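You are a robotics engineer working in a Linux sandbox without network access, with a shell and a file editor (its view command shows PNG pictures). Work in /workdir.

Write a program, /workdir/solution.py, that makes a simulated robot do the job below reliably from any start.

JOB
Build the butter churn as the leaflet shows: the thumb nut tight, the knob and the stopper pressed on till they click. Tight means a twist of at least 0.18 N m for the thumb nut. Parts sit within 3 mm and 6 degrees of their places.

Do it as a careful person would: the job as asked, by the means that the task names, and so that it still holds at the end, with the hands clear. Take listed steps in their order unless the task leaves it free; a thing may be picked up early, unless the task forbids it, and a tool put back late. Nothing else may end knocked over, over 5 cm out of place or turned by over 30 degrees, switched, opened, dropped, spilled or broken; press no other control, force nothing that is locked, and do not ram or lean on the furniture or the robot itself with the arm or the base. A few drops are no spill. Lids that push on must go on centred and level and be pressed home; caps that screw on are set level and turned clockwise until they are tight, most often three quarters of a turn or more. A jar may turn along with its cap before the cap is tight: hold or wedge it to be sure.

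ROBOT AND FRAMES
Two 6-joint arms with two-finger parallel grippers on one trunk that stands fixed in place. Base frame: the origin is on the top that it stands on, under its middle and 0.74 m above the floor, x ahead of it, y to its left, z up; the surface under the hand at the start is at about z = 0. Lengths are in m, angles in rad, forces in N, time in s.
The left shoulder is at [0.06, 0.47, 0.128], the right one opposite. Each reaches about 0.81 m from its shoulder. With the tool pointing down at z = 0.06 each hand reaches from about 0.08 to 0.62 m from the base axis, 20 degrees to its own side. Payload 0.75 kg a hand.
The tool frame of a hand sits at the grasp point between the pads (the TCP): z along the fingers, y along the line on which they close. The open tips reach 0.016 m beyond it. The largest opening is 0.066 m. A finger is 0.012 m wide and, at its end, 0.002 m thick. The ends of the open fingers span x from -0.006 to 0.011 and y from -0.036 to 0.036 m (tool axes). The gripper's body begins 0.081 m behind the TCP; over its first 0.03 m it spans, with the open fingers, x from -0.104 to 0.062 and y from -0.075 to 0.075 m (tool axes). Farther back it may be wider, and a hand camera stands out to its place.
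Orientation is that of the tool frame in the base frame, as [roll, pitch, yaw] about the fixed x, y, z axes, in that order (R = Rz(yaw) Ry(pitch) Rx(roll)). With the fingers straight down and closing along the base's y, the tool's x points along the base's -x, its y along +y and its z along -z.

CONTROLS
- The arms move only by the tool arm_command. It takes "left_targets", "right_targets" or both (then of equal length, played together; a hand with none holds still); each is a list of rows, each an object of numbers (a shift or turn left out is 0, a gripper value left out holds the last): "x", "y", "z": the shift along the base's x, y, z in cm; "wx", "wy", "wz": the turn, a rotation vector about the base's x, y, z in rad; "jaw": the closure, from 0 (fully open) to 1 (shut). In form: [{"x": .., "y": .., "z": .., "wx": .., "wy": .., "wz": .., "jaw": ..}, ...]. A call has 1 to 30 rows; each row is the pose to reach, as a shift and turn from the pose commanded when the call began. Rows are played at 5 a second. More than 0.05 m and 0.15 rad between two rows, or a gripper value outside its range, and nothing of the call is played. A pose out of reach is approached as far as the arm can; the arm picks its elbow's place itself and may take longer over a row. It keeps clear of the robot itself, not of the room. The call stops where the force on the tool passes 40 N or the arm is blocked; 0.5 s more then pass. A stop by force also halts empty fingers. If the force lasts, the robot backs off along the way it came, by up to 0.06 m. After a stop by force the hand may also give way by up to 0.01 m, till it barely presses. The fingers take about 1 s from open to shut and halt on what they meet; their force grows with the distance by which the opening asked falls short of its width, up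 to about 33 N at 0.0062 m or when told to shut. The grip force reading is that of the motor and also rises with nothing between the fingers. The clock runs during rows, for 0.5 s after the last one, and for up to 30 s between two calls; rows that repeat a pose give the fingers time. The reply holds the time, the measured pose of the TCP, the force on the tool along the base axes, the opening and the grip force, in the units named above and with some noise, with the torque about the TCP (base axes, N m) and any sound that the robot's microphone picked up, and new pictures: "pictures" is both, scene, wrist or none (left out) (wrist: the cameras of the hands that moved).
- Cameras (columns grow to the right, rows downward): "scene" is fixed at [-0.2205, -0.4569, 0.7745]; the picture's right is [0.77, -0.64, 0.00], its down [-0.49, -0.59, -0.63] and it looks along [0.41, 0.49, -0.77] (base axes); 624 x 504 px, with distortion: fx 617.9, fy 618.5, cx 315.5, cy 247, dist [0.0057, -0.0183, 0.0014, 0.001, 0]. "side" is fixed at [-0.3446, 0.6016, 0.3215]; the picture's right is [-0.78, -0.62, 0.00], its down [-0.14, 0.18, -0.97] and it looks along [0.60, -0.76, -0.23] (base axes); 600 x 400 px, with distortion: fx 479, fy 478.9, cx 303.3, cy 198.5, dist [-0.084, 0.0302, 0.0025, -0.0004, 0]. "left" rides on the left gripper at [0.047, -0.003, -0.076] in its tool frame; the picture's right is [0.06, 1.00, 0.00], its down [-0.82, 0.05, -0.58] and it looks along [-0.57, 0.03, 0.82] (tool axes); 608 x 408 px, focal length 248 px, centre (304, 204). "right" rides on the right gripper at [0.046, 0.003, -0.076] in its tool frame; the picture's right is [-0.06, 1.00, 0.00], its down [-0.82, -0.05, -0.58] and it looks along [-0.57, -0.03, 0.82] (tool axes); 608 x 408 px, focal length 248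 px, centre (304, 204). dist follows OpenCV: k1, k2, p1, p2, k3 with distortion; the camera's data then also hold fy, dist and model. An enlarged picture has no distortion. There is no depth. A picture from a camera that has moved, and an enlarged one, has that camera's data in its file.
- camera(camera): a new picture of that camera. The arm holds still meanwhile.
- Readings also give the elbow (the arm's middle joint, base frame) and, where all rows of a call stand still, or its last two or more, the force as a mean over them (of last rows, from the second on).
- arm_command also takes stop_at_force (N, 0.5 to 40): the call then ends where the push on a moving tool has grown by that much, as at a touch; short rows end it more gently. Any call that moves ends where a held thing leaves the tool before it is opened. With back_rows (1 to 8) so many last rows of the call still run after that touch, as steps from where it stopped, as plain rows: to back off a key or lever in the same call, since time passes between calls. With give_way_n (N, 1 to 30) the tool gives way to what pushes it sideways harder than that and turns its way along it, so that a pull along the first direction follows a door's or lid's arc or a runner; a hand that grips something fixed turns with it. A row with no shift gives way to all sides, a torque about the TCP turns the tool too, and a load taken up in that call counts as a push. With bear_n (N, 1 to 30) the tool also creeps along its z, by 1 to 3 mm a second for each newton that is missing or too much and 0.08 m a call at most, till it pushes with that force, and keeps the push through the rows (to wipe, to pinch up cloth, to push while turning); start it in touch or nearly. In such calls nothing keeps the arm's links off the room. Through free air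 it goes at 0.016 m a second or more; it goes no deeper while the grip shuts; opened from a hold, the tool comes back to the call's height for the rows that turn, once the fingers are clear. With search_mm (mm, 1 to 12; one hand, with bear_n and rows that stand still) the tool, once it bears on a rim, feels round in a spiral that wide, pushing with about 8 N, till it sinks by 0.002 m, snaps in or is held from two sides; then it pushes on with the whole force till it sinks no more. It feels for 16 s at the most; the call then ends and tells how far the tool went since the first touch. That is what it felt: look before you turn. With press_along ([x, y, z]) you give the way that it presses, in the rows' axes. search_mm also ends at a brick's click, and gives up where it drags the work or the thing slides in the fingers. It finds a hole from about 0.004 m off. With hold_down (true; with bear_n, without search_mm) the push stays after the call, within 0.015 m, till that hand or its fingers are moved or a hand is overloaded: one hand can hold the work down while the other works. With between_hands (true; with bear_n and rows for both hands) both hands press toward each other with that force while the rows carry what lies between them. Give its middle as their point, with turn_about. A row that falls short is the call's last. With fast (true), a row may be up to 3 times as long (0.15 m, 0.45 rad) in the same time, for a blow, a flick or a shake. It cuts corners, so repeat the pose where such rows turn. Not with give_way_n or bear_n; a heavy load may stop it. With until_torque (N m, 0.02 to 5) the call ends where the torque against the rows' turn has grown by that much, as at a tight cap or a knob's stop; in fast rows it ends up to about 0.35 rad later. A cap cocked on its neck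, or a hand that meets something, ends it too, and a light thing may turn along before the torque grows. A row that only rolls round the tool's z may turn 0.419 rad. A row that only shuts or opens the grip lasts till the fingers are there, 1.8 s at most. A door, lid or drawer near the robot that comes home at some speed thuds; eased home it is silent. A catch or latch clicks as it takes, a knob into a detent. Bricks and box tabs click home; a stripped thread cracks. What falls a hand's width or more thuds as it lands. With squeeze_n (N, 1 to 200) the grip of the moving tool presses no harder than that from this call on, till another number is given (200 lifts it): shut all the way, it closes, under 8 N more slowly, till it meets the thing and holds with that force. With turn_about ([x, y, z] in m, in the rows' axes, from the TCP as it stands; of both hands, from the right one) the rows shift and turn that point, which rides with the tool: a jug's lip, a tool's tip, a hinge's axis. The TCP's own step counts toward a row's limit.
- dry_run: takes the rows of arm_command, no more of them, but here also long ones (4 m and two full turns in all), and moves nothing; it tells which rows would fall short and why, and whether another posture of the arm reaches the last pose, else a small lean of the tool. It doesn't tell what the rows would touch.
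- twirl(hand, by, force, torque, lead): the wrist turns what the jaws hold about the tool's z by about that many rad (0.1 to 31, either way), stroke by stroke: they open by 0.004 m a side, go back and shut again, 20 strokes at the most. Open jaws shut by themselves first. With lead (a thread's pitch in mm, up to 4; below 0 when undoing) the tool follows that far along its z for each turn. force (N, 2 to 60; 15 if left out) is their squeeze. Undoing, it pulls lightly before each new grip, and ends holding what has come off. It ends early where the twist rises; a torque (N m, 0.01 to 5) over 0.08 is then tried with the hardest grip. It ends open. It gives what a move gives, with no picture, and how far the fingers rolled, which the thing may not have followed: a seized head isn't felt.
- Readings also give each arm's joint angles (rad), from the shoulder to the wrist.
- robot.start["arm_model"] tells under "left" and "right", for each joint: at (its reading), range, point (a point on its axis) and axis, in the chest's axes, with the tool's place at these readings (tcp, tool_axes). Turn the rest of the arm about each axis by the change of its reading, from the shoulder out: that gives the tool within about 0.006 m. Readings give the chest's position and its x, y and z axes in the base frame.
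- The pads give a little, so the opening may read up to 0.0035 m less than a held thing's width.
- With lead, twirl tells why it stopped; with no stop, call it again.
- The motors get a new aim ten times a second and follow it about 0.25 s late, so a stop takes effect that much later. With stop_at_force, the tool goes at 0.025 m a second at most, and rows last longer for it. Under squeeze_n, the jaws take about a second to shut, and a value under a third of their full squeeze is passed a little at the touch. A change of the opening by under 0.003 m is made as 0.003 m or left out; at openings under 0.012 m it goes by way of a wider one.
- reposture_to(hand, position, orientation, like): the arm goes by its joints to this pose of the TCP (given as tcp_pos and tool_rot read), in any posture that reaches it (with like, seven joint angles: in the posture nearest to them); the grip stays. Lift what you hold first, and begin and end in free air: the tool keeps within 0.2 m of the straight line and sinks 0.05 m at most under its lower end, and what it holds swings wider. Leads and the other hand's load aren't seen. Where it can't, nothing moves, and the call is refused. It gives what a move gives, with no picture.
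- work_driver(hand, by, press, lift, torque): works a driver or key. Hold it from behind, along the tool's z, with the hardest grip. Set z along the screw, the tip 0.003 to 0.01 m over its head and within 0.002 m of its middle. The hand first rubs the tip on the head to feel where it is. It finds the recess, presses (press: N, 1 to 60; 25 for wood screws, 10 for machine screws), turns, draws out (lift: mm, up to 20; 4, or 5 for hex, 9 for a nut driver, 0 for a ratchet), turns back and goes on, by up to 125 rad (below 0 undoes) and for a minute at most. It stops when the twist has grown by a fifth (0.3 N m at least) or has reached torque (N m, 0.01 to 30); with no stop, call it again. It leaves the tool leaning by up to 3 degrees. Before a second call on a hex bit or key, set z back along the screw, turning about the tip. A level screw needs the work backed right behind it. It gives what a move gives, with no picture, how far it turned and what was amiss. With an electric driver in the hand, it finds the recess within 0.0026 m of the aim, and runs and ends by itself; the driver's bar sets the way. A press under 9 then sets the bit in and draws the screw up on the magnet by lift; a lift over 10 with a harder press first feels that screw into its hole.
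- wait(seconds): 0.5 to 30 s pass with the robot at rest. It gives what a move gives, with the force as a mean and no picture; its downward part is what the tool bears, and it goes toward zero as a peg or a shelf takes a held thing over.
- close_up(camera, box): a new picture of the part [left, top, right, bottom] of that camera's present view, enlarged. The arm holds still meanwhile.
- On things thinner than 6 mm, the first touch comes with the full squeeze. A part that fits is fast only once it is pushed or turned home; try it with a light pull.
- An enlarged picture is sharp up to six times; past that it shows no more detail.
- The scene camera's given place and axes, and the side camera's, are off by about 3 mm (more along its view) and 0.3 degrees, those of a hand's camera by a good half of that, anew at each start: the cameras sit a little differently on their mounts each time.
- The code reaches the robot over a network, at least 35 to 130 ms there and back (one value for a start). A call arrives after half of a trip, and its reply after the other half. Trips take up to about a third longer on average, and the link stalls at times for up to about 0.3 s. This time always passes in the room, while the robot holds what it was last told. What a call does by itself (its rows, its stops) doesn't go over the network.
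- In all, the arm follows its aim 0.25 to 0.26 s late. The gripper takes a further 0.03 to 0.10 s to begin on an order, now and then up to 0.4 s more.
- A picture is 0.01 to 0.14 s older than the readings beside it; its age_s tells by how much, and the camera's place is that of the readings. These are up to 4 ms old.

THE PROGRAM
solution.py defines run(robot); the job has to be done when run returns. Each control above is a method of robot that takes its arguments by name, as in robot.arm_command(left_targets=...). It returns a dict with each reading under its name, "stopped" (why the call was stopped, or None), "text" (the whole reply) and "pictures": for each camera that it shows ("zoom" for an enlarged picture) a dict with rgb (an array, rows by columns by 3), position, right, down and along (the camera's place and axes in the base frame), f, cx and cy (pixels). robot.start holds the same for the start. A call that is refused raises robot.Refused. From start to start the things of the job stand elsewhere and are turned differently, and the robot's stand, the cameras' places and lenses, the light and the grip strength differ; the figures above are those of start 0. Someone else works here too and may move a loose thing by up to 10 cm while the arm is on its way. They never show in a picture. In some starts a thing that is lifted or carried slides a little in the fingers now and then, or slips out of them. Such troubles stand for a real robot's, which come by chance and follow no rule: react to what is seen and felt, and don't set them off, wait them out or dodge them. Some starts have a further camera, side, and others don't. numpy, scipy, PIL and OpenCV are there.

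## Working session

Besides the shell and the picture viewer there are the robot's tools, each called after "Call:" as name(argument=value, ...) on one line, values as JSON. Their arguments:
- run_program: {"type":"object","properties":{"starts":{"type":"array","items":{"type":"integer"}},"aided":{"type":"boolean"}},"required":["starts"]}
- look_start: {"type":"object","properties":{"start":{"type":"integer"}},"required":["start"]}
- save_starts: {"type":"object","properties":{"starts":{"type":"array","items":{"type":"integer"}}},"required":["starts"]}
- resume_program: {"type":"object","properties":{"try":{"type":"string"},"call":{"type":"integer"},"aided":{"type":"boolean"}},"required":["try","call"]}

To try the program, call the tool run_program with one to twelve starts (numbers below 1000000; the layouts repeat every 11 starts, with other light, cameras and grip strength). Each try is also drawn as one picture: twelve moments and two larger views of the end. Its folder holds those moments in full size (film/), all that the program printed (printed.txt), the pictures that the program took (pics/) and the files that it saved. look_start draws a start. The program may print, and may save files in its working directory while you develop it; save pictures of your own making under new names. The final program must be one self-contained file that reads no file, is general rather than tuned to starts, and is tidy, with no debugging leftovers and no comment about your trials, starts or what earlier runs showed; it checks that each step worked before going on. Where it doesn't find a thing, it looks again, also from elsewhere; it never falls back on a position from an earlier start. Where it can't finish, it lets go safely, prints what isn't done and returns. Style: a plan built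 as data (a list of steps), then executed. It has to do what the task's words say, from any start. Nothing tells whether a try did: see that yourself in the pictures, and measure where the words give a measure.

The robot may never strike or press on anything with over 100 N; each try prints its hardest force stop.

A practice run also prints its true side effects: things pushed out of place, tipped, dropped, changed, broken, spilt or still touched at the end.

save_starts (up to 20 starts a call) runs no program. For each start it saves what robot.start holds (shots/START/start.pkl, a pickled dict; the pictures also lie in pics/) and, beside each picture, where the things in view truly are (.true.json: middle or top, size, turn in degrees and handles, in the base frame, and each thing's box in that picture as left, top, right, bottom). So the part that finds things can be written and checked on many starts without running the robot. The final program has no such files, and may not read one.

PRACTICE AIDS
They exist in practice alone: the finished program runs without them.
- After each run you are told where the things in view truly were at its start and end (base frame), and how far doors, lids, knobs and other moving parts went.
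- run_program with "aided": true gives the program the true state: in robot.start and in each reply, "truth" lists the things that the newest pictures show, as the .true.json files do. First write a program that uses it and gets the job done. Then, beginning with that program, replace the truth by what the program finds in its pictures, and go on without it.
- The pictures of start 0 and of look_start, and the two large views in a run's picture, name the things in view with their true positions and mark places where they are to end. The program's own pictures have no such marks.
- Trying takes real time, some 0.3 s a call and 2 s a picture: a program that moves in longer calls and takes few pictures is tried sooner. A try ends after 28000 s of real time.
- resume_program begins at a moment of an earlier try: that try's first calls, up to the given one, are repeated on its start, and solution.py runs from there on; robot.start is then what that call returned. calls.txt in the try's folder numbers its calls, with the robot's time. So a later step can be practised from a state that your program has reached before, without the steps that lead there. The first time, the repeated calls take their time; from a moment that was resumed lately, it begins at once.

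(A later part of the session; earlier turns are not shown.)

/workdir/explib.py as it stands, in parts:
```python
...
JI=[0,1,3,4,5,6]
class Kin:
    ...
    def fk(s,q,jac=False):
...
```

```bash
cd /workdir; python3 -c "
from explib import *
np.set_printoptions(suppress=True,linewidth=200)
L=pickle.load(open('runs/006_start1/log.pkl','rb'))
K=Kin(L[0]['r'],'right')
ref=None
for e in L:
    if 'qc' not in e: continue
    j=int(e['tag'][1]); r=e['r']; q=np.array(r['right_joint angles'])[JI]
    g=cv2.cvtColor(r['pictures']['right']['rgb'],cv2.COLOR_RGB2GRAY); pic=r['pictures']['right']
    if ref is None or ref[0]!=j:
        m=((cv2.erode(g,np.ones((21,21)))>45)*255).astype(np.uint8); m[:]=0; m[5:135]=255; m[135:400,250:370]=255
        ref=(j,g,cv2.goodFeaturesToTrack(g,200,0.02,6,mask=m),q,pic); print()
    p1,st,er=cv2.calcOpticalFlowPyrLK(ref[1],g,ref[2],None,winSize=(15,15))
    uv=ref[2][:,0]; P=ref[4]
    ray=((uv[:,:1]-P['cx'])*P['right']+(uv[:,1:]-P['cy'])*P['down'])/P['f']+P['along']
    t=(0.015-P['position'][2])/ray[:,2]; Xw=P['position']+ray*t[:,None]; ok=(Xw[:,0]<0.33)&(t>0)&(np.abs(Xw[:,1]+0.036)>0.1)
    _,_,J=K.fk(ref[3],True); p0,_=K.fk(ref[3]); v=J[:3,j]+np.cross(J[3:,j],Xw-p0)
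    f=lambda X: np.stack([(X-P['position'])@P['right'],(X-P['position'])@P['down']],1)/((X-P['position'])@P['along'])[:,None]*P['f']
    G=(f(Xw-v*1e-4)-f(Xw))/1e-4; d=p1[:,0]-uv
    a=((G*d).sum(1)/(G*G).sum(1))[ok]
    print(j,'cmd-read',np.round((e['qc']-q)*1e3).astype(int),'read %.0f true %.1f'%((q[j]-ref[3][j])*1e3,np.median(a)*1e3),r['right_contact_force'],r['right_wrist_torque'])
"

```

```text
0 cmd-read [ -5  12 -11  13  -6  -8] read 0 true 0.0 [-3.1, -7.2, -1.9] [-0.21, 0.08, 0.02]
0 cmd-read [ -5  12 -11  13  -6 -12] read 8 true 6.2 [-2.3, -6.6, -1.8] [-0.2, 0.08, -0.01]
0 cmd-read [ -3   7  -9  11  -6 -12] read 10 true 8.8 [-3.3, -9.1, -4.0] [0.11, -0.14, -0.01]
0 cmd-read [-7  7 -7 11 -6 -8] read 10 true 9.7 [-2.7, -8.4, -3.8] [0.2, -0.1, -0.03]
0 cmd-read [-9  7 -7 11 -2 -8] read 8 true 10.2 [-0.6, -1.4, 0.7] [-0.2, 0.13, -0.02]
0 cmd-read [-13   7  -7  15  -8 -10] read 8 true 7.0 [-3.1, -9.8, -4.3] [0.23, -0.02, 0.02]
0 cmd-read [-12   7  -6  15  -9 -10] read 3 true 1.2 [-3.7, -10.1, -4.4] [0.21, 0.0, 0.01]
0 cmd-read [-13   7  -6  15  -4 -10] read 0 true -0.6 [0.2, 0.0, 0.7] [-0.22, 0.08, 0.02]
0 cmd-read [-13   7  -6  15  -4 -10] read -4 true -4.3 [0.5, 2.9, 2.9] [-0.21, 0.13, -0.01]
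0 cmd-read [-10   5  -6  13  -4 -10] read -11 true -9.6 [-0.7, 0.0, 0.7] [-0.02, -0.08, 0.0]
0 cmd-read [-11   5  -6  13  -4  -8] read -14 true -13.7 [-2.2, -4.4, -1.9] [0.17, -0.12, -0.02]
0 cmd-read [-5  5 -6 13 -4 -8] read -16 true -14.3 [-1.1, -4.8, -3.0] [0.14, -0.15, -0.02]
0 cmd-read [ -5   5  -6  13  -4 -10] read -12 true -11.7 [-1.9, -5.6, -2.1] [0.19, -0.13, 0.06]
0 cmd-read [ -7   5  -4  15  -9 -10] read -6 true -7.9 [-2.9, -9.1, -4.6] [0.23, -0.02, -0.02]
0 cmd-read [ -7   5  -4  15  -9 -10] read -2 true -3.8 [-2.1, -5.9, -1.2] [0.03, 0.07, 0.01]
0 cmd-read [ -6   5  -4  15  -9 -14] read 1 true -1.1 [-1.7, -5.9, -1.9] [0.05, 0.02, -0.02]
0 cmd-read [ -6   5  -4  15  -4 -14] read 5 true 2.8 [-0.1, -1.0, 1.8] [-0.18, 0.15, -0.01]
0 cmd-read [ -5   5  -4  15  -4 -14] read 8 true 6.5 [-1.3, -2.5, -0.4] [0.01, -0.08, -0.01]
0 cmd-read [ -5   5  -4  13  -4 -12] read 12 true 9.6 [-1.1, -2.6, -1.1] [-0.01, -0.07, 0.04]
0 cmd-read [-11   5  -4  13  -4  -8] read -2 true -1.8 [-1.1, -1.7, -0.4] [-0.03, -0.09, 0.04]

1 cmd-read [-11  10  -4  13  -4  -8] read 0 true 0.0 [-1.1, -2.5, 0.7] [-0.21, 0.08, 0.02]
1 cmd-read [-11   7  -4  15  -6  -8] read 19 true 21.0 [-1.6, -6.3, -1.6] [0.2, 0.02, 0.02]
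1 cmd-read [-11   8  -2  15  -6 -10] read 26 true 29.2 [-1.3, -3.5, 0.6] [0.1, -0.04, 0.02]
1 cmd-read [-11   0  -4  15  -6  -8] read 26 true 29.7 [0.9, 2.5, 2.4] [-0.17, 0.1, 0.0]
1 cmd-read [-11  -8  -2  15  -8  -8] read 26 true 32.8 [-1.5, -3.4, -2.9] [0.21, -0.06, -0.03]
1 cmd-read [-11 -16  -2  15  -9  -8] read 26 true 32.5 [-0.2, 1.4, -2.6] [0.08, -0.14, -0.02]
1 cmd-read [ -9 -24  -2  15  -8  -8] read 26 true 32.0 [0.8, 1.4, -2.9] [0.15, 0.01, -0.03]
1 cmd-read [ -9 -27  -2  15  -8  -8] read 21 true 24.7 [2.5, 6.5, -0.8] [-0.14, 0.02, 0.02]
1 cmd-read [ -9 -29  -2  13  -8  -8] read 15 true 18.2 [2.1, 5.2, -2.0] [0.0, -0.06, 0.02]
1 cmd-read [ -9 -30  -2  13  -8  -8] read 8 true 11.9 [1.1, 3.2, -3.7] [0.17, -0.07, -0.03]
1 cmd-read [ -9 -28  -2  15  -9  -8] read -2 true 1.4 [2.3, 7.1, -0.5] [-0.14, 0.11, -0.01]
1 cmd-read [ -9 -18  -2  15  -8  -8] read -4 true -2.7 [2.8, 6.4, 0.5] [-0.19, 0.1, 0.01]
1 cmd-read [-11 -10  -2  15  -4  -8] read -4 true -4.5 [2.4, 6.7, 3.4] [-0.19, 0.01, -0.02]
1 cmd-read [-11  -2  -2  15  -4  -8] read -4 true -5.0 [1.4, 3.2, 0.4] [0.02, -0.02, -0.01]
1 cmd-read [-9  6 -2 13 -4 -8] read -4 true -4.8 [-1.9, -1.7, 1.4] [-0.02, -0.06, -0.01]
1 cmd-read [-9  9 -2 13 -6 -8] read 1 true 0.6 [-2.0, -5.0, 0.1] [0.19, -0.06, 0.02]
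1 cmd-read [-9 13 -2 13 -6 -8] read 5 true 6.6 [-2.5, -0.1, 2.7] [-0.05, 0.08, -0.03]
1 cmd-read [-9 12 -2 13 -4 -8] read 14 true 14.3 [0.0, -1.5, 2.2] [-0.04, 0.0, -0.02]
1 cmd-read [-9 12 -2 13 -4 -8] read 22 true 25.1 [-0.6, -1.9, 1.4] [-0.04, 0.03, -0.01]
1 cmd-read [ -9 -28  -4  13  -8  -8] read 22 true 28.3 [0.5, 1.0, -4.1] [0.19, -0.03, -0.01]

2 cmd-read [ -9 -25   3  13  -8  -8] read 0 true 0.0 [3.9, 12.1, 3.1] [-0.18, 0.14, -0.03]
2 cmd-read [ -9 -23   6  13  -4  -8] read 7 true 3.0 [3.2, 10.1, 2.6] [-0.03, -0.08, -0.01]
2 cmd-read [ -9 -23   2  17  -4  -8] read 16 true 12.6 [3.8, 10.6, 0.9] [-0.03, 0.09, -0.02]
2 cmd-read [-11 -23  -3  17  -8  -8] read 16 true 15.0 [0.2, -0.3, -5.5] [0.24, -0.02, 0.02]
2 cmd-read [ -9 -23  -6  13  -8  -8] read 14 true 13.4 [-1.0, -1.5, -5.1] [0.04, -0.12, -0.01]
2 cmd-read [ -9 -21 -10  13  -8  -8] read 13 true 9.8 [-0.5, -0.3, -3.4] [-0.17, 0.01, 0.01]
2 cmd-read [ -9 -21  -6  13  -8  -8] read 4 true 1.3 [-1.0, -3.2, -6.0] [0.12, -0.1, -0.04]
2 cmd-read [-11 -21  -4  17  -9  -8] read -3 true -5.5 [0.0, -3.5, -4.2] [0.19, 0.01, 0.02]
2 cmd-read [-11 -21  -5  13  -9 -10] read -7 true -9.8 [-0.5, -1.4, -5.6] [0.13, -0.12, 0.03]
2 cmd-read [-11 -21  -9  17  -9 -10] read -8 true -11.5 [0.2, -1.9, -4.6] [-0.07, 0.07, -0.03]
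2 cmd-read [-11 -21 -10  17  -9 -10] read -12 true -15.3 [-0.2, -1.0, -3.6] [-0.2, 0.04, -0.01]
2 cmd-read [-11 -20  -3  17  -4 -10] read -14 true -18.4 [0.7, 5.4, -1.4] [-0.23, 0.01, -0.01]
2 cmd-read [-11 -20   2  17  -6 -10] read -14 true -18.0 [1.6, 4.8, -1.2] [0.1, -0.12, 0.02]
2 cmd-read [-11 -20   0  17  -4 -10] read -7 true -13.4 [2.5, 6.3, -0.5] [0.07, -0.08, 0.03]
2 cmd-read [-11 -20   3  15  -4 -10] read -5 true -11.9 [3.6, 9.8, 3.0] [-0.17, 0.0, -0.01]
2 cmd-read [-11 -20   3  15  -9 -10] read 0 true -4.0 [2.0, 5.5, 0.4] [0.0, -0.02, -0.02]
2 cmd-read [-11 -18   1  15  -4 -10] read 7 true -1.0 [3.2, 9.5, 3.7] [-0.2, -0.02, -0.03]
2 cmd-read [-11 -18   4  15 -11 -10] read 9 true 5.9 [0.4, 3.4, -0.3] [0.05, -0.03, 0.02]
2 cmd-read [-11 -18   2  15  -6 -10] read 16 true 8.5 [3.6, 9.9, 3.1] [-0.19, 0.02, 0.0]
2 cmd-read [-11 -18  -7  15  -8 -10] read 0 true -5.2 [-1.7, -3.0, -5.0] [0.2, -0.11, -0.01]

3 cmd-read [-11 -18  -6  15  -8 -10] read 0 true 0.0 [-1.0, 0.2, -2.9] [-0.08, -0.04, -0.03]
3 cmd-read [-11 -18  -6  16  -8 -10] read 15 true 16.1 [0.5, 0.9, -1.6] [-0.1, -0.01, -0.01]
3 cmd-read [-11 -18  -4  17  -9 -10] read 22 true 23.1 [-0.3, -1.8, -3.2] [0.01, -0.09, -0.04]
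3 cmd-read [-11 -16  -4   9  -8 -10] read 22 true 23.3 [0.4, 1.6, -0.7] [-0.16, 0.12, -0.01]
3 cmd-read [-11 -16  -4  13  -8 -10] read 10 true 13.7 [0.4, -2.2, -4.5] [0.16, 0.0, 0.01]
3 cmd-read [-11 -16  -4  14  -8 -10] read 1 true 5.6 [0.8, -0.6, -3.4] [0.07, 0.04, 0.0]
3 cmd-read [-11 -16  -2  14  -8 -10] read -7 true -2.1 [0.7, 1.3, -0.9] [-0.1, 0.12, 0.0]
3 cmd-read [-11 -16  -2  13  -8 -10] read -14 true -9.0 [0.4, 1.3, -0.9] [-0.06, 0.12, 0.01]
3 cmd-read [-11 -16  -2  12  -8 -10] read -21 true -15.6 [0.6, 1.9, -1.7] [-0.13, 0.11, 0.04]
3 cmd-read [-11 -16  -2  13  -8 -10] read -30 true -23.3 [2.6, 4.9, 0.2] [-0.11, 0.1, -0.03]
3 cmd-read [-11 -16  -2  12  -8 -10] read -37 true -31.4 [0.9, 3.9, -0.8] [-0.14, 0.09, -0.02]
3 cmd-read [ -9 -14  -2  20  -8 -10] read -37 true -31.3 [0.8, 2.1, -1.2] [0.04, -0.07, 0.04]
3 cmd-read [-11 -14  -2  21  -8 -10] read -30 true -23.1 [1.3, 2.8, 0.0] [-0.18, 0.01, -0.01]
3 cmd-read [-11 -14  -2  20  -4 -10] read -21 true -13.1 [3.8, 6.8, 2.1] [-0.24, 0.0, 0.0]
3 cmd-read [-11 -14  -2  16  -6 -10] read -9 true -2.0 [-0.5, 0.5, -2.7] [0.2, -0.15, -0.05]
3 cmd-read [-11 -14  -2  19  -6 -10] read -4 true 2.9 [1.2, 3.1, -0.6] [-0.17, 0.01, 0.0]
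3 cmd-read [-11 -14  -2  18  -6 -10] read 5 true 12.2 [0.9, 3.6, -0.6] [-0.11, -0.02, 0.0]
3 cmd-read [ -9 -14  -2  14  -6 -10] read 17 true 23.2 [-0.3, -1.6, -2.9] [0.11, -0.09, -0.05]
3 cmd-read [-11 -14  -2  22  -6  -8] read 17 true 23.9 [-1.2, -1.9, -3.2] [0.2, -0.16, 0.01]
3 cmd-read [-11 -14  -2  10  -6  -8] read -11 true -0.5 [1.3, 2.5, 0.4] [-0.12, 0.1, -0.02]

4 cmd-read [-11 -13  -2  13   3  -8] read 0 true 0.0 [0.3, 2.7, -0.9] [0.19, -0.07, -0.02]
4 cmd-read [-11 -13  -2  15  -3  -8] read 22 true 24.6 [-0.1, -1.2, -2.2] [0.18, -0.03, -0.03]
4 cmd-read [-11 -13  -2  15  -4  -8] read 31 true 33.7 [-0.4, -0.5, -3.1] [0.12, -0.03, -0.01]
4 cmd-read [-11 -13   0  15 -12  -8] read 31 true 32.9 [-0.6, -2.1, -2.5] [-0.21, -0.02, -0.04]
4 cmd-read [-11 -13   0  15 -13  -8] read 24 true 24.3 [0.3, 0.3, -0.3] [-0.18, 0.09, -0.01]
4 cmd-read [-11 -13   0  15 -12  -8] read 15 true 15.9 [1.1, 0.2, -1.4] [-0.19, 0.14, 0.01]
4 cmd-read [-11 -13   0  15 -12  -8] read 7 true 6.5 [0.0, -0.3, -1.2] [-0.18, 0.11, 0.01]
4 cmd-read [-11 -13   0  15 -11  -8] read -2 true -2.8 [1.3, 1.3, 0.9] [-0.21, 0.11, -0.03]
4 cmd-read [-11 -13   0  15 -12  -8] read -9 true -11.4 [0.3, 2.6, -0.7] [-0.17, 0.13, -0.05]
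4 cmd-read [-11 -13   0  15 -10  -8] read -19 true -20.8 [0.8, 1.3, -0.1] [-0.13, 0.09, -0.01]
4 cmd-read [-11 -13   0  15  -9  -8] read -28 true -30.4 [0.8, 1.9, -0.3] [-0.18, 0.13, -0.02]
4 cmd-read [-11 -13   0  15  -4  -8] read -25 true -27.2 [0.2, 0.9, -1.2] [0.17, -0.04, -0.03]
4 cmd-read [-11 -13   0  15   0  -8] read -21 true -24.0 [0.9, 2.7, -0.4] [0.2, -0.06, -0.01]
4 cmd-read [-11 -13   0  13  -4  -8] read -9 true -12.2 [-0.1, -0.5, -2.8] [0.15, -0.1, -0.01]
4 cmd-read [ -9 -13   0  13   2  -8] read -7 true -10.8 [1.0, 3.8, -0.1] [0.24, -0.06, 0.01]
4 cmd-read [ -9 -11   0  13   3  -8] read 0 true -3.1 [2.5, 5.4, 1.4] [0.23, -0.1, -0.03]
4 cmd-read [ -9 -11   0  15  -6  -8] read 17 true 15.7 [-0.3, -1.1, -2.0] [0.21, 0.01, -0.04]
4 cmd-read [ -9 -11   0  15   0  -8] read 19 true 17.6 [0.5, 1.3, 0.6] [0.19, -0.03, -0.02]
4 cmd-read [ -9 -11   0  13  -1  -8] read 28 true 26.6 [-0.9, 1.5, -1.3] [0.14, -0.12, 0.01]
4 cmd-read [ -9 -11   0  15 -13  -8] read 0 true -2.5 [0.1, 0.5, 0.0] [-0.16, 0.1, 0.01]

5 cmd-read [ -9 -11   0  13  -8  -6] read 0 true 0.0 [0.4, 3.2, 1.3] [-0.19, -0.01, 0.07]
5 cmd-read [ -9 -11   0  17  -8  -6] read 16 true 19.7 [1.3, 2.0, -0.1] [-0.09, 0.12, 0.04]
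5 cmd-read [-11 -11  -2  17  -2  -5] read 23 true 22.4 [0.1, 3.3, 0.2] [0.08, -0.05, 0.02]
5 cmd-read [-11 -11  -2  17  -8 -18] read 28 true 29.7 [0.4, -1.5, -2.5] [0.21, -0.06, 0.03]
5 cmd-read [-11 -11  -2  17  -4 -19] read 21 true 21.2 [1.2, 0.8, -1.3] [0.19, -0.02, -0.05]
5 cmd-read [ -9 -11  -2  15  -6 -17] read 11 true 10.9 [0.8, 0.5, -1.1] [0.06, 0.0, -0.01]
5 cmd-read [ -9 -11   0  17  -6 -25] read 11 true 14.1 [0.8, 0.6, -0.3] [0.04, 0.06, -0.02]
5 cmd-read [ -9 -11   0  13  -6 -17] read -5 true -7.8 [1.0, 1.5, 0.1] [0.0, -0.04, -0.02]
5 cmd-read [ -9 -11   0  15  -6 -22] read -8 true -7.1 [0.9, 1.9, 0.6] [-0.17, 0.1, -0.04]
5 cmd-read [ -9 -11   0  15  -8 -16] read -22 true -18.9 [0.0, -0.8, -2.1] [0.2, -0.05, 0.01]
5 cmd-read [ -9 -11   0  15  -4 -19] read -27 true -26.1 [1.9, 4.6, 1.6] [-0.16, 0.01, 0.02]
5 cmd-read [ -9 -11  -2  15  -4 -11] read -27 true -26.6 [0.4, 0.2, -0.9] [0.12, -0.05, 0.03]
5 cmd-read [-13  -9  -2  18  -6 -13] read -17 true -17.0 [1.4, 2.9, 1.4] [-0.16, 0.11, 0.06]
5 cmd-read [-13  -9  -2  13  -6  -8] read -14 true -20.6 [-0.3, -0.1, -1.3] [0.01, -0.09, 0.01]
5 cmd-read [-11  -9  -2  17  -6  -7] read -7 true -8.2 [1.9, 2.4, 0.6] [-0.15, 0.12, 0.02]
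5 cmd-read [-11  -9  -2  15  -6  -6] read 0 true -4.3 [0.3, 1.4, 0.7] [-0.11, 0.03, 0.0]
5 cmd-read [-11  -9  -2  13  -6  -4] read 6 true -1.4 [-0.5, -0.4, -0.4] [0.02, -0.03, 0.06]
5 cmd-read [-11  -9   0  17  -9  -8] read 18 true 18.3 [-2.2, -6.0, -3.3] [0.18, -0.05, 0.03]
5 cmd-read [-11  -9   0  15  -6  -3] read 21 true 19.4 [1.2, 3.0, 2.1] [-0.2, 0.0, 0.04]
5 cmd-read [-11  -9   0  15  -9 -22] read 0 true -1.8 [-1.5, -3.7, -2.8] [0.23, -0.04, -0.04]
```

```bash
cd /workdir; mkdir -p src
cat > src/a_head.py <<'E'
import numpy as np
import cv2
from scipy.spatial.transform import Rotation

MM = 1e-3
DEG = np.pi / 180
UP = np.array([0.0, 0.0, 1.0])


# ---------------------------------------------------------------- rigid motions

def turn(vector):
    return Rotation.from_rotvec(vector).as_matrix()


def turn_vector(matrix):
    return Rotation.from_matrix(matrix).as_rotvec()


def pose(position=(0, 0, 0), rotation=None):
    matrix = np.eye(4)
    matrix[:3, 3] = position
    if rotation is not None:
        matrix[:3, :3] = rotation
    return matrix


def inverse(matrix):
    return pose(-matrix[:3, :3].T @ matrix[:3, 3], matrix[:3, :3].T)


def apply(matrix, points):
    return np.asarray(points, float) @ matrix[:3, :3].T + matrix[:3, 3]


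def shifted(matrix, shift):
    return pose(shift) @ matrix


def unit(vector):
    return vector / (np.linalg.norm(vector, axis=-1, keepdims=True) + 1e-12)


def wrap(angle, period=2 * np.pi):
    return (angle + period / 2) % period - period / 2


def swing(source, goal):
    """The shortest rotation that takes one direction to another."""
    axis = np.cross(source, goal)
    return turn(unit(axis) * np.arctan2(np.linalg.norm(axis), source @ goal))


def heading(matrix):
    return np.arctan2(matrix[1, 0], matrix[0, 0])


def hand_rotation(yaw, lean=0.0):
    """Fingers down, turned about the vertical and leant about the line on which they close."""
    return turn(UP * yaw) @ turn([0, lean, 0]) @ np.diag([-1.0, 1.0, -1.0])
E
cat > src/b_arm.py <<'E'


# ---------------------------------------------------------------- arms

JOINTS = [0, 1, 3, 4, 5, 6]
HALF_DEADBAND = np.array([3.5, 17.0, 5.0, 4.0, 5.5, 6.0]) * 1e-3
WAIST_LIMIT = 1.315


class Chain:
    """Kinematics of one arm."""

    def __init__(self, start, side):
        model = start["arm_model"][side]
        chest = pose(start["chest position"], Rotation.from_matrix(np.array(start["chest axes"]).T).as_matrix())
        self.zero = np.array(model["at"])[JOINTS]
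        self.limits = np.array(model["range"])[JOINTS]
        self.points = apply(chest, np.array(model["point"])[JOINTS])
        self.axes = unit(np.array(model["axis"])[JOINTS] @ chest[:3, :3].T)
        self.tool = chest @ pose(model["tcp"], Rotation.from_matrix(np.array(model["tool_axes"]).T).as_matrix())

    def forward(self, joints, jacobian=False):
        turns = Rotation.from_rotvec(self.axes * (joints - self.zero)[:, None]).as_matrix()
        carried, axes, points = np.eye(4), [], []
        for axis, point, rotation in zip(self.axes, self.points, turns):
            axes.append(carried[:3, :3] @ axis)
            points.append(apply(carried, point))
            carried = carried @ pose(point - rotation @ point, rotation)
        tool = carried @ self.tool
        if not jacobian:
            return tool
        return tool, np.vstack([np.cross(axes, tool[:3, 3] - np.array(points)).T, np.array(axes).T])

    def solve(self, goal, joints):
        """Joint angles near the given ones that reach the goal, or None."""
        joints = np.array(joints, float)
        for _ in range(40):
            tool, jacobian = self.forward(joints, True)
            error = np.r_[goal[:3, 3] - tool[:3, 3], turn_vector(goal[:3, :3] @ tool[:3, :3].T)]
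            if np.abs(error).max() < 1e-6:
                return joints
            step = np.linalg.solve(jacobian.T @ jacobian + 1e-7 * np.eye(6), jacobian.T @ error)
            joints += step * min(1.0, 0.3 / np.abs(step).max())
        return None


class Arm:
    """Moves one arm by its readings. Each joint's command leads its goal by that joint's friction band,
    whose middle and width are learnt on the way."""

    def __init__(self, link, side):
        self.link, self.side = link, side
        self.chain = Chain(link.reading, side)
        self.band = np.stack([np.zeros(6), HALF_DEADBAND], 1)
        self.doubt = np.array([np.diag([0.01, 0.25 * half]) ** 2 for half in HALF_DEADBAND])
        self.command = self.joints

    def read(self, name):
        return self.link.reading[f"{self.side}_{name}"]

    @property
    def joints(self):
        return np.array(self.read("joint angles"))[JOINTS]

    @property
    def read_pose(self):
        return self.chain.forward(self.joints)

    @property
    def width(self):
        return self.read("grip_width")

    def rows(self, commands, jaw=None):
        origin = self.chain.forward(self.command)
        rows = []
        for command in commands:
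            goal = self.chain.forward(command)
            values = np.r_[100 * (goal[:3, 3] - origin[:3, 3]), turn_vector(goal[:3, :3] @ origin[:3, :3].T)]
            rows.append(dict(zip(("x", "y", "z", "wx", "wy", "wz"), values.tolist())))
            if jaw is not None:
                rows[-1]["jaw"] = float(jaw)
        return rows

    def send(self, commands, jaw=None, **options):
        """Plays joint commands; tells whether they were played to their end."""
        reply = self.link.call("arm_command", **{f"{self.side}_targets": self.rows(commands, jaw)}, **options)
        if reply["stopped"] or "out of reach" in reply["text"]:
            self.forget_command()
            return False
        self.command = np.array(commands[-1])
        return True

    def forget_command(self):
        self.command = self.joints
        self.band[:, 0] = 0
        self.doubt[:, 0, 0] += 0.015 ** 2

    def follow(self, path, jaw=None, learn=True, **options):
        """Goes through a list of joint angles."""
        before = self.joints
        steps = np.diff(np.vstack([before, path]), axis=0)
        moving = np.abs(steps).sum(0) > 1.2e-3
        signs = np.sign(steps) * moving
        commands = np.array(path) + self.band[:, 0] + self.band[:, 1] * signs
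        for first in range(0, len(commands), 30):
            if not self.send(commands[first:first + 30], jaw, **options):
                return False
        if learn:
            self.learn_band(signs[-1], np.abs(steps).sum(0))
        return True

    def learn_band(self, signs, travel):
        lead = self.command - self.joints
        for j in np.flatnonzero(signs):
            self.doubt[j] += np.diag([0.001 + 0.02 * min(travel.max(), 0.4), 0.0003 + 0.002 * min(travel[j], 0.4)]) ** 2
            row = np.array([1.0, signs[j]])
            gain = self.doubt[j] @ row / (row @ self.doubt[j] @ row + 0.0018 ** 2)
            self.band[j] += gain * (lead[j] - row @ self.band[j])
            self.doubt[j] -= np.outer(gain, row @ self.doubt[j])
        self.band[:, 1] = np.clip(self.band[:, 1], 0.3 * HALF_DEADBAND, 2.0 * HALF_DEADBAND)

    def line(self, goal, stride, joints=None):
        """Joint angles along the straight line to a read pose, slowing toward its end; None if out of reach."""
        joints = self.joints if joints is None else joints
        origin = self.chain.forward(joints)
        shift = goal[:3, 3] - origin[:3, 3]
        spin = turn_vector(goal[:3, :3] @ origin[:3, :3].T)
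        count = int(np.ceil(max(np.linalg.norm(shift) / stride, np.linalg.norm(spin) / 0.08, 1e-3)))
        shares = np.arange(1, count + 1) / count
        if np.linalg.norm(shift) > 12 * MM or count > 1:
            shares = np.r_[min(0.3 / count, 0.2), shares[:-1], 1 - 0.3 / count, 1]
        path = []
        for share in shares:
            joints = self.chain.solve(pose(origin[:3, 3] + share * shift, turn(share * spin) @ origin[:3, :3]), joints)
            if joints is None:
                return None
            path.append(joints)
        return path

    def grip(self, opening, squeeze=None):
        options = {} if squeeze is None else {"squeeze_n": squeeze}
        self.send([self.command] * 2, float(np.clip(1 - opening / 0.066, 0, 1)), **options)
E
cat > explink.py <<'E'


import pickle
class Link:
    def __init__(s,robot):
        s.robot=robot; s.reading=robot.start; s.log=[dict(tag='start',r=robot.start)]; s.tag=''
    def call(s,name,**kw):
        r=getattr(s.robot,name)(**kw)
        if 'left_tcp_pos' in r: s.reading=r
        s.log.append(dict(tag=s.tag,name=name,kw=kw,r=r,reading={k:v for k,v in s.reading.items() if k not in('pictures','arm_model')}))
        return r
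    def save(s): pickle.dump(s.log,open('log.pkl','wb'))
def proj(p,X):
    d=np.array(X)-p['position']; z=d@p['along']
    return np.array([p['cx']+p['f']*(d@p['right'])/z, p['cy']+p['f']*(d@p['down'])/z])
def go(a,T,it=1,stride=0.025,say=False,**kw):
    for i in range(it):
        path=a.line(T,stride)
        if path is None: print('no ik',T[:3,3]); return False
        ok=a.follow(path,**kw)
        if say or not ok: print('  go',a.side,ok,np.round((a.read_pose[:3,3]-T[:3,3])*1e3,1),np.round(turn_vector(a.read_pose[:3,:3]@T[:3,:3].T)/DEG,1),'' if ok else a.link.reading['text'][-250:])
    return ok
def zoom(L,c,uv,half):
    u,v=uv; hw=half*1.49
    u=np.clip(u,hw,608-hw); v=np.clip(v,half,408-half)
    return L.call('close_up',camera=c,box=[int(u-hw),int(v-half),int(u+hw),int(v+half)])['pictures']['zoom']
E
cat src/a_head.py src/b_arm.py explink.py > solution.py; cat >> solution.py <<'E'
def run(robot):
    np.set_printoptions(suppress=True,linewidth=200,precision=4)
    L=Link(robot); A={h:Arm(L,h) for h in ('left','right')}
    T={}
    for t in robot.start['truth']: T.setdefault(t['name'],[]).append(t)
    rng=np.random.default_rng(0)
    try:
        for h,names in (('right',[('churn shaft',0.135,0,0),('white bush',0.024,0,0),('steel washer',0.028,0,15),('thumb nut',0.024,0,0),('black knob',0.034,0,0),('red crank',0.022,115,-22),('blue spacer',0.022,0,0)]),('left',[('wooden dasher',0.034,0,0),('churn lid',0.036,20,15),('green stopper',0.031,20,15)])):
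            a=A[h]; o=A['left' if h=='right' else 'right']; sg=-1 if h=='right' else 1
            L.tag='park'
            go(a,pose([0.24,sg*0.25,0.26],hand_rotation(0)))
            go(o,pose([0.26,-sg*0.2,0.28],hand_rotation(0)))
            P=np.array([0.26,sg*0.12,0.27])
            Ro=hand_rotation(sg*np.pi/2,-72*DEG)
            go(o,pose([0.26,sg*0.04,0.285],Ro),it=2,say=True)
            for n,z,yaw,lean in names:
                t=T[n][0]; c=np.array(t['centre']); c[2]=z; R=hand_rotation(yaw*DEG,lean*DEG)
                if n=='red crank': c[:2]-=0.027*np.array([np.cos(t['yaw']*DEG),np.sin(t['yaw']*DEG)])
                L.tag=n+' approach'; print(n)
                hi=max(z+0.05,0.19)
                go(a,pose([c[0],c[1],hi],R),jaw=0.15)
                go(a,pose(c+[0,0,0.045],R),it=2,say=True)
                L.tag=n+' hover'; p=L.call('camera',camera=h)['pictures'][h]
                L.tag=n+' down'
                go(a,pose(c,R),it=2,stride=0.01,say=True)
                L.tag=n+' open'; L.call('camera',camera=h)
                a.grip(0,10); print('  width',a.width,a.read('grip_force'))
                G=a.read_pose
                L.tag=n+' lift'
                go(a,shifted(G,[0,0,0.04]),stride=0.01)
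                go(a,shifted(G,[0,0,0.27-z]))
                L.tag=n+' held'; p=L.call('camera',camera=h)['pictures'][h]; zoom(L,h,(306,165),70)
                Pz=P+[0,0,0.07 if n=='churn shaft' else 0]
                go(a,pose(Pz,R))
                L.tag=n+' shown'; p=L.call('camera',camera=o.side)['pictures'][o.side]
                mid=Pz+[0,0,t['centre'][2]-z]
                if n=='churn shaft':
                    zoom(L,o.side,proj(p,mid-[0,0,0.06]),45)
                else: zoom(L,o.side,proj(p,mid),75 if n in('churn lid','red crank','wooden dasher') else 45)
                L.tag=n+' back'
                go(a,shifted(G,[0,0,0.27-z]))
                if n=='churn shaft':
                    L.tag='fine'
                    T0=a.read_pose
                    for k in range(10):
                        Tg=shifted(T0,rng.normal(size=3)*0.002); print('fine'); go(a,Tg,it=2,say=True)
                    print(a.band.T*1e3)
                    L.tag=n+' back'
                go(a,shifted(G,[0,0,0.03]),it=2)
                go(a,shifted(G,[0,0,0.001]),stride=0.008,learn=False,say=True)
                a.grip(0.056)
                go(a,shifted(G,[0,0,hi-z]))
            print(a.band.T*1e3)
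            go(o,pose([0.26,-sg*0.2,0.28],hand_rotation(0)))
    finally: L.save()
E
```

```text
(no output)
```

Call:
run_program(starts=[1], aided=true)

```text
start 1: the program ran to its end; ended at 352 s after 240 calls; force stops 0; side effects: none; picture: runs/007_start1/film.png
truly, at the start (base frame, m): churn pot middle [0.19, -0.036, 0.058], turned -80.0 degrees; churn shaft middle [0.26, -0.311, 0.081], turned -88.0 degrees; wooden dasher middle [0.249, 0.24, 0.016], turned -86.0 degrees; blue spacer middle [0.257, -0.201, 0.011], turned -88.0 degrees; wooden dasher middle [0.243, 0.143, 0.016], turned -86.0 degrees; churn lid middle [0.114, 0.208, 0.018], turned -86.0 degrees; white bush middle [0.204, -0.258, 0.014], turned -88.0 degrees; red crank middle [0.077, -0.257, 0.016], turned -88.0 degrees; steel washer middle [0.139, -0.322, 0.016], turned -88.0 degrees; green stopper middle [0.155, 0.113, 0.016], turned -86.0 degrees; thumb nut middle [0.139, -0.255, 0.012], turned -88.0 degrees; black knob middle [0.142, -0.198, 0.021], turned -88.0 degrees; churn leaflet middle [0.474, -0.049, 0.133], turned -86.0 degrees; dasher tray middle [0.17, 0.186, 0.007], turned -86.0 degrees; shaft tray middle [0.169, -0.259, 0.011], turned -88.0 degrees
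truly, at the end (base frame, m): churn pot middle [0.19, -0.036, 0.058], turned -80.0 degrees; churn shaft middle [0.337, -0.312, 0.015], turned -99.0 degrees; wooden dasher middle [0.25, 0.241, 0.016], turned -86.0 degrees; blue spacer middle [0.258, -0.209, 0.011], turned -95.0 degrees; wooden dasher middle [0.243, 0.143, 0.016], turned -86.0 degrees; churn lid middle [0.113, 0.208, 0.018], turned -89.0 degrees; white bush middle [0.204, -0.263, 0.014], turned -98.0 degrees; red crank middle [0.074, -0.26, 0.016], turned -90.0 degrees; steel washer middle [0.144, -0.314, 0.01], turned -97.0 degrees; green stopper middle [0.153, 0.117, 0.016], turned -84.0 degrees; thumb nut middle [0.136, -0.26, 0.012], turned -87.0 degrees; black knob middle [0.141, -0.203, 0.021], turned -91.0 degrees; dasher tray middle [0.17, 0.186, 0.007], turned -86.0 degrees; shaft tray middle [0.166, -0.265, 0.011], turned -90.0 degrees; churn leaflet middle [0.474, -0.049, 0.133], turned -86.0 degrees; napkin middle [0.315, 0.443, 0.02], its own corners [[0.324, 0.457, 0.001], [0.218, 0.387, 0.003], [0.215, 0.483, 0.008], [0.319, 0.418, 0.054]], 19% lying open
ition: [-0.0001, -0.0, 0.1281]
chest axes: [[1.0, 0.0, 0.0], [0.0, 1.0, 0.0], [0.0, 0.0, 1.0]]
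  go right False [5.2 4.4 0.2] [ 2.2 -1.8  1.5]  20 (row 20: the arm would meet the robot's body; short by 0.005 m and 0.035 rad)
right joints allow a turn about the tool's z of: [2.269, -0.349]
chest position: [-0.0001, -0.0, 0.1281]
chest axes: [[1.0, 0.0, 0.0], [0.0, 1.0, 0.0], [0.0, 0.0, 1.0]]
  go right False [  4.5   4.9 218.3] [ 2.4 -1.8  1.5] : row 1 (row 1: the arm would meet the robot's body; short by 0.005 m and 0.017 rad)
right joints allow a turn about the tool's z of: [2.269, 0.0]
chest position: [-0.0001, -0.0, 0.1281]
chest axes: [[1.0, 0.0, 0.0], [0.0, 1.0, 0.0], [0.0, 0.0, 1.0]]
  go right False [  5.3   7.5 192.1] [ 1.8 -1.7  0.9]  row 3 (row 3: the arm would meet the robot's body; short by 0.026 m and 0.0 rad)
right joints allow a turn about the tool's z of: [2.269, -3.665]
chest position: [-0.0001, -0.0, 0.1281]
chest axes: [[1.0, 0.0, 0.0], [0.0, 1.0, 0.0], [0.0, 0.0, 1.0]]
  go right True [-1.7 -7.8  1.1] [ 0.9 -0.2  0.4] 
blue spacer
  go right True [-2.6 -1.6 -0.5] [ 0.2 -0.1 -0.1] 
  go right True [-0.5 -2.2 -1.6] [-0.6  0.5 -0.2] 
  go right True [ 1.1  0.1 -0.4] [-0.  -0.1 -0.1] 
  go right True [-0.3 -0.8 -0.9] [-0.2  0.2 -0.1] 
  width 0.0213 9.1
  go right True [ 0.2 -1.4 -1.2] [ 0.1  0.1 -0. ] 
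[[  4.5192  29.3297 -35.0597   5.4424  16.3862  -0.0669]
 [  2.0481  16.9168   7.6523   1.7914   3.1386   4.2298]]
  go right True [-1.4  1.4 -7.9] [0.  1.3 1.9] 
  go right True [ 0.2  1.1 -1.7] [0.1 0.8 0.3] 
wooden dasher
  go left True [-3.1  1.3  2. ] [-0.2  0.1 -0.5] 
  go left True [-0.2  1.  -2. ] [ 0.2 -0.   0.4] 
  go left True [-1.7  0.7 -0.7] [ 0.1  0.3 -0.3] 
  go left True [ 0.1 -1.4 -0.4] [-0.3 -0.  -0.3] 
  width 0.0264 8.9
  go left True [0.6 1.1 0.1] [ 0.1  0.2 -0.2] 
churn lid
  go left True [-0.9  2.8 -0.7] [0.3 0.2 0.4] 
  go left True [ 0.1 -0.1 -1.3] [ 0.   0.1 -0.1] 
  go left True [-1.3  0.9  0.9] [-0.   0.2 -0.4] 
  go left True [-0.6 -0.6  0.9] [-0.4  0.   0. ] 
  width 0.0317 8.5
  go left True [-1.6  0.5 -0.6] [-0.1  0.4 -0.2] 
green stopper
  go left True [-1.2 -0.6 -0.1] [-0.1  0.1 -0.4] 
  go left True [0.5 1.4 0.1] [0.1 0.1 0.3] 
  go left True [-0.1  0.9  0.8] [-0.2  0.1  0.3] 
  go left True [ 0.1  1.6 -1.3] [ 0.3  0.  -0. ] 
  width 0.0227 9.6
  go left True [-0.5  0.2 -0.6] [-0.  -0.1 -0.2] 
[[  2.9074   4.2713 -12.1268  -3.5712   9.0908  -2.683 ]
 [  1.706   16.9309   8.1151   1.4536   4.5362   2.4478]]
```

```bash
cd /workdir; head -c 4500 runs/007_start1/printed.txt
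```

```text
  go left True [  0.7   3.1 -13. ] [ 2.   1.9 -0.4] 
  go left True [-0.8 -1.7 -5.4] [ 0.7  0.4 -0.3] 
churn shaft
  go right True [ 0.1 -1.2 -0.1] [-0.2 -0.  -0.1] 
  go right True [-0.   0.2 -0.2] [ 0.2 -0.   0.1] 
  go right True [-1.1 -0.8  0.3] [-0.3  0.  -0.5] 
  go right True [-0.  -0.8 -1.3] [0.  0.2 0. ] 
  width 0.0122 9.7
fine
  go right True [-1.2 -0.8 -1.3] [-0.2  0.3 -0.1] 
  go right True [-0.3 -0.6  0.2] [-0.3 -0.1  0.2] 
fine
  go right True [0.  0.4 0.7] [-0.2 -0.3  0.2] 
  go right True [-0.1  0.3  0. ] [ 0.2 -0.   0. ] 
fine
  go right True [ 0.9 -0.2 -0.5] [-0.1 -0.2  0.1] 
  go right True [ 0.6 -0.4 -0.5] [-0.2 -0.1  0.1] 
fine
  go right True [-1.6  1.1 -0.5] [0.  0.2 0.1] 
  go right True [ 0.6 -0.4  0.4] [ 0.1 -0.1  0.1] 
fine
  go right True [ 0.4 -0.5  0.9] [-0.  -0.1 -0.1] 
  go right True [-0.7  0.3 -0.9] [-0.2  0.  -0. ] 
fine
  go right True [-0.9  0.2 -0.2] [ 0.   0.4 -0. ] 
  go right True [ 0.4 -0.   0.4] [-0.   0.  -0.1] 
fine
  go right True [-0.8  0.2  0.4] [ 0.1 -0.2 -0. ] 
  go right True [-0.   0.5 -0. ] [ 0.   0.  -0.1] 
fine
  go right True [-0.3  0.6  0.2] [-0.1  0.1 -0.2] 
  go right True [-0.3 -0.7  0.3] [ 0.  -0.1  0.1] 
fine
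  go right True [ 0.1 -1.   0.4] [ 0.  -0.1  0.2] 
  go right True [ 0.2  0.4 -1.2] [-0.1  0.1 -0.2] 
fine
  go right True [ 0.6 -0.1 -0.1] [ 0.   0.  -0.2] 
  go right True [ 0.1 -0.4  0.9] [ 0.1 -0.2 -0.1] 
[[ -8.3475  -0.9126  -0.6407   8.4788  -5.9681 -10.3156]
 [  2.0381  14.1452   7.7586   1.7454   3.4163   3.0903]]
  go right False [-0.1 -0.2  0.9] [-0.1 -0.1 -0.3] urn about the tool's z of: [2.269, -3.665]
chest position: [-0.0001, -0.0, 0.1281]
chest axes: [[1.0, 0.0, 0.0], [0.0, 1.0, 0.0], [0.0, 0.0, 1.0]]
stopped in row 6 (right hand): the held thing left the tool; the commanded pose is now the measured one
white bush
  go right True [-1.4 -0.8 -0. ] [-0.1  0.  -0.4] 
  go right True [ 0.2  0.2 -0.6] [-0.  -0.2 -0.1] 
  go right True [ 0.8 -0.6  1.1] [ 0.1 -0.3  0.4] 
  go right True [-0.4 -0.3 -1. ] [0.  0.2 0.1] 
  width 0.027 9.0
  go right True [-0.  -1.8  0.4] [-0.2 -0.1  0. ] 
steel washer
  go right True [-1.  -2.3  0.3] [ 0.   0.4 -0. ] 
  go right True [ 1.3 -1.1 -1.3] [-0.3 -0.  -0.8] 
  go right False [-0.6 -0.7  3.4] [-0.1 -0.  -0.5]  row 7 (row 7: the arm would meet the robot's body; short by 0.003 m and 0.0 rad)
right joints allow a turn about the tool's z of: [2.269, -2.094]
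chest position: [-0.0001, -0.0, 0.1281]
chest axes: [[1.0, 0.0, 0.0], [0.0, 1.0, 0.0], [0.0, 0.0, 1.0]]
  go right False [-1.1 -1.3  3. ] [-0.1  0.1 -0.5] ow 1 (row 1: the arm would meet the robot's body; short by 0.008 m and 0.017 rad)
right joints allow a turn about the tool's z of: [2.269, -2.094]
chest position: [-0.0001, -0.0, 0.1281]
chest axes: [[1.0, 0.0, 0.0], [0.0, 1.0, 0.0], [0.0, 0.0, 1.0]]
  width 0.0 4.6
  go right True [0.6 1.1 0.5] [ 0.2  0.1 -0.1] 
thumb nut
  go right True [ 0.1  0.6 -0.2] [-0.   0.1  0.1] 
  go right True [-0.4 -0.1 -1.5] [-0.1 -0.1  0. ] 
  go right True [1.3 1.  0.3] [ 0.2 -0.4 -0.1] 
  go right True [-0.2 -1.  -1. ] [0.  0.1 0.3] 
  width 0.027 9.3
  go right True [-0.9  0.8 -0.1] [ 0.1  0.1 -0.1] 
black knob
  go right True [ 0.4  1.  -0.2] [-0.1  0.1  0.1] 
  go right True [ 0.2 -0.3 -1.9] [-0.   0.1 -0.2] 
  go right True [-0.5  1.2  0.7] [-0.  -0.   0.2] 
  go right True [ 0.1 -1.6 -1.5] [-0.  -0.   0.1] 
  width 0.0203 9.4
  go right True [ 0.4  0.2 -0.4] [ 0.3  0.2 -0.1] 
red crank
  go right False [46.6 20.8 -0.4] [-15.3  10.1 -80.4] row 10 (row 10: the arm would meet the robot's body; short by 0.004 m and 0.105 rad)
right joints allow a turn about the tool's z of: [2.269, 0.0]
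chest position: [-0.0001, -0.0, 0.1281]
chest axes: [[1.0, 0.0, 0.0], [0.0, 1.0, 0.0], [0.0, 0.0, 1.0]]
  go right False [ 46.3  20.9 122.6] [-15.3  10.2 -80.3] : row 2 (row 2: the arm would meet the robot's body; short by 0.007 m and 0.087 rad)
right joints allow a turn about the tool's z of: [2.269, 0.0]
chest position: [-0.0001, -0.0, 0.1281]
chest axes: [[1.0, 0.0, 0.0], [0.0, 1.0, 0.0], [0.0, 0.0, 1.0]]
  go right False [ 46.2  20.4 121.9] [-15.5  10.1 -80.3] : row 1 (row 1: the arm would meet the robot's body; short by 0.003 m and 0.035 rad)
right joints allow a turn about the tool's z of: [2.269, 0.0]
chest position: [-0.0001, -0.0, 0.1281]
chest axes: [[1.0, 0.0, 0.0], [0.0, 1.0, 0.0], [0.0, 0.0, 1.0]]
  go right False [ 46.2  20.4 166.9] [-15.5  10.1 -80.3] : row 1 (row 1: the arm would meet the robot's body; short by 0.003 m 
```

```bash
cd /workdir; cat > sheet.py <<'E'
import pickle,numpy as np,cv2,sys
def sheet(I,name,cols=3,size=(608,408)):
    I=[cv2.putText(cv2.resize(np.ascontiguousarray(i[...,::-1]),size,interpolation=cv2.INTER_AREA),t,(5,20),0,0.6,(0,255,255),2) for t,i in I]
    while len(I)%cols: I.append(I[0]*0)
    cv2.imwrite(f'/workdir/v/{name}.png',np.vstack([np.hstack(I[i:i+cols]) for i in range(0,len(I),cols)]))
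def load(run):
    import glob
    return pickle.load(open(glob.glob(f'/workdir/runs/{run:03d}_*')[0]+'/log.pkl','rb'))
E
python3 -c "
from sheet import *
L=load(7)
sheet([(f'{i} '+e['tag'],e['r']['pictures']['zoom']['rgb']) for i,e in enumerate(L) if e.get('name')=='close_up' and 'shown' in e['tag'] and 'washer' not in e['tag'] and 'crank' not in e['tag']],'a')
sheet([(f'{i} '+e['tag'],e['r']['pictures']['zoom']['rgb']) for i,e in enumerate(L) if e.get('name')=='close_up' and 'held' in e['tag'] and 'washer' not in e['tag'] and 'crank' not in e['tag']],'b')
"; ls -la --time-style=full-iso runs/007_start1 | head; stat -c %y solution.py
```

```text
total 48964
drwxr-xr-x 4 agent agent     4096 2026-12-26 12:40:38.955261756 +0000 .
drwxr-xr-x 8 agent agent     4096 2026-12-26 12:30:40.551236517 +0000 ..
-rw-r--r-- 1 agent agent     5315 1970-01-01 00:00:00.000000000 +0000 calls.txt
drwxr-xr-x 2 agent agent     4096 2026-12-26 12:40:38.927261755 +0000 film
-rw-r--r-- 1 agent agent  1187421 1970-01-01 00:00:00.000000000 +0000 film.png
-rw-r--r-- 1 agent agent 48905684 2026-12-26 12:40:14.647260731 +0000 log.pkl
drwxr-xr-x 2 agent agent     4096 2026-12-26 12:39:49.465683974 +0000 pics
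-rw-r--r-- 1 agent agent     7715 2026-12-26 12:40:07.591432298 +0000 printed.txt
-rw-r--r-- 1 agent agent    12063 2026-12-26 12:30:40.556733924 +0000 solution.py
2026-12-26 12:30:20.939779772 +0000
```

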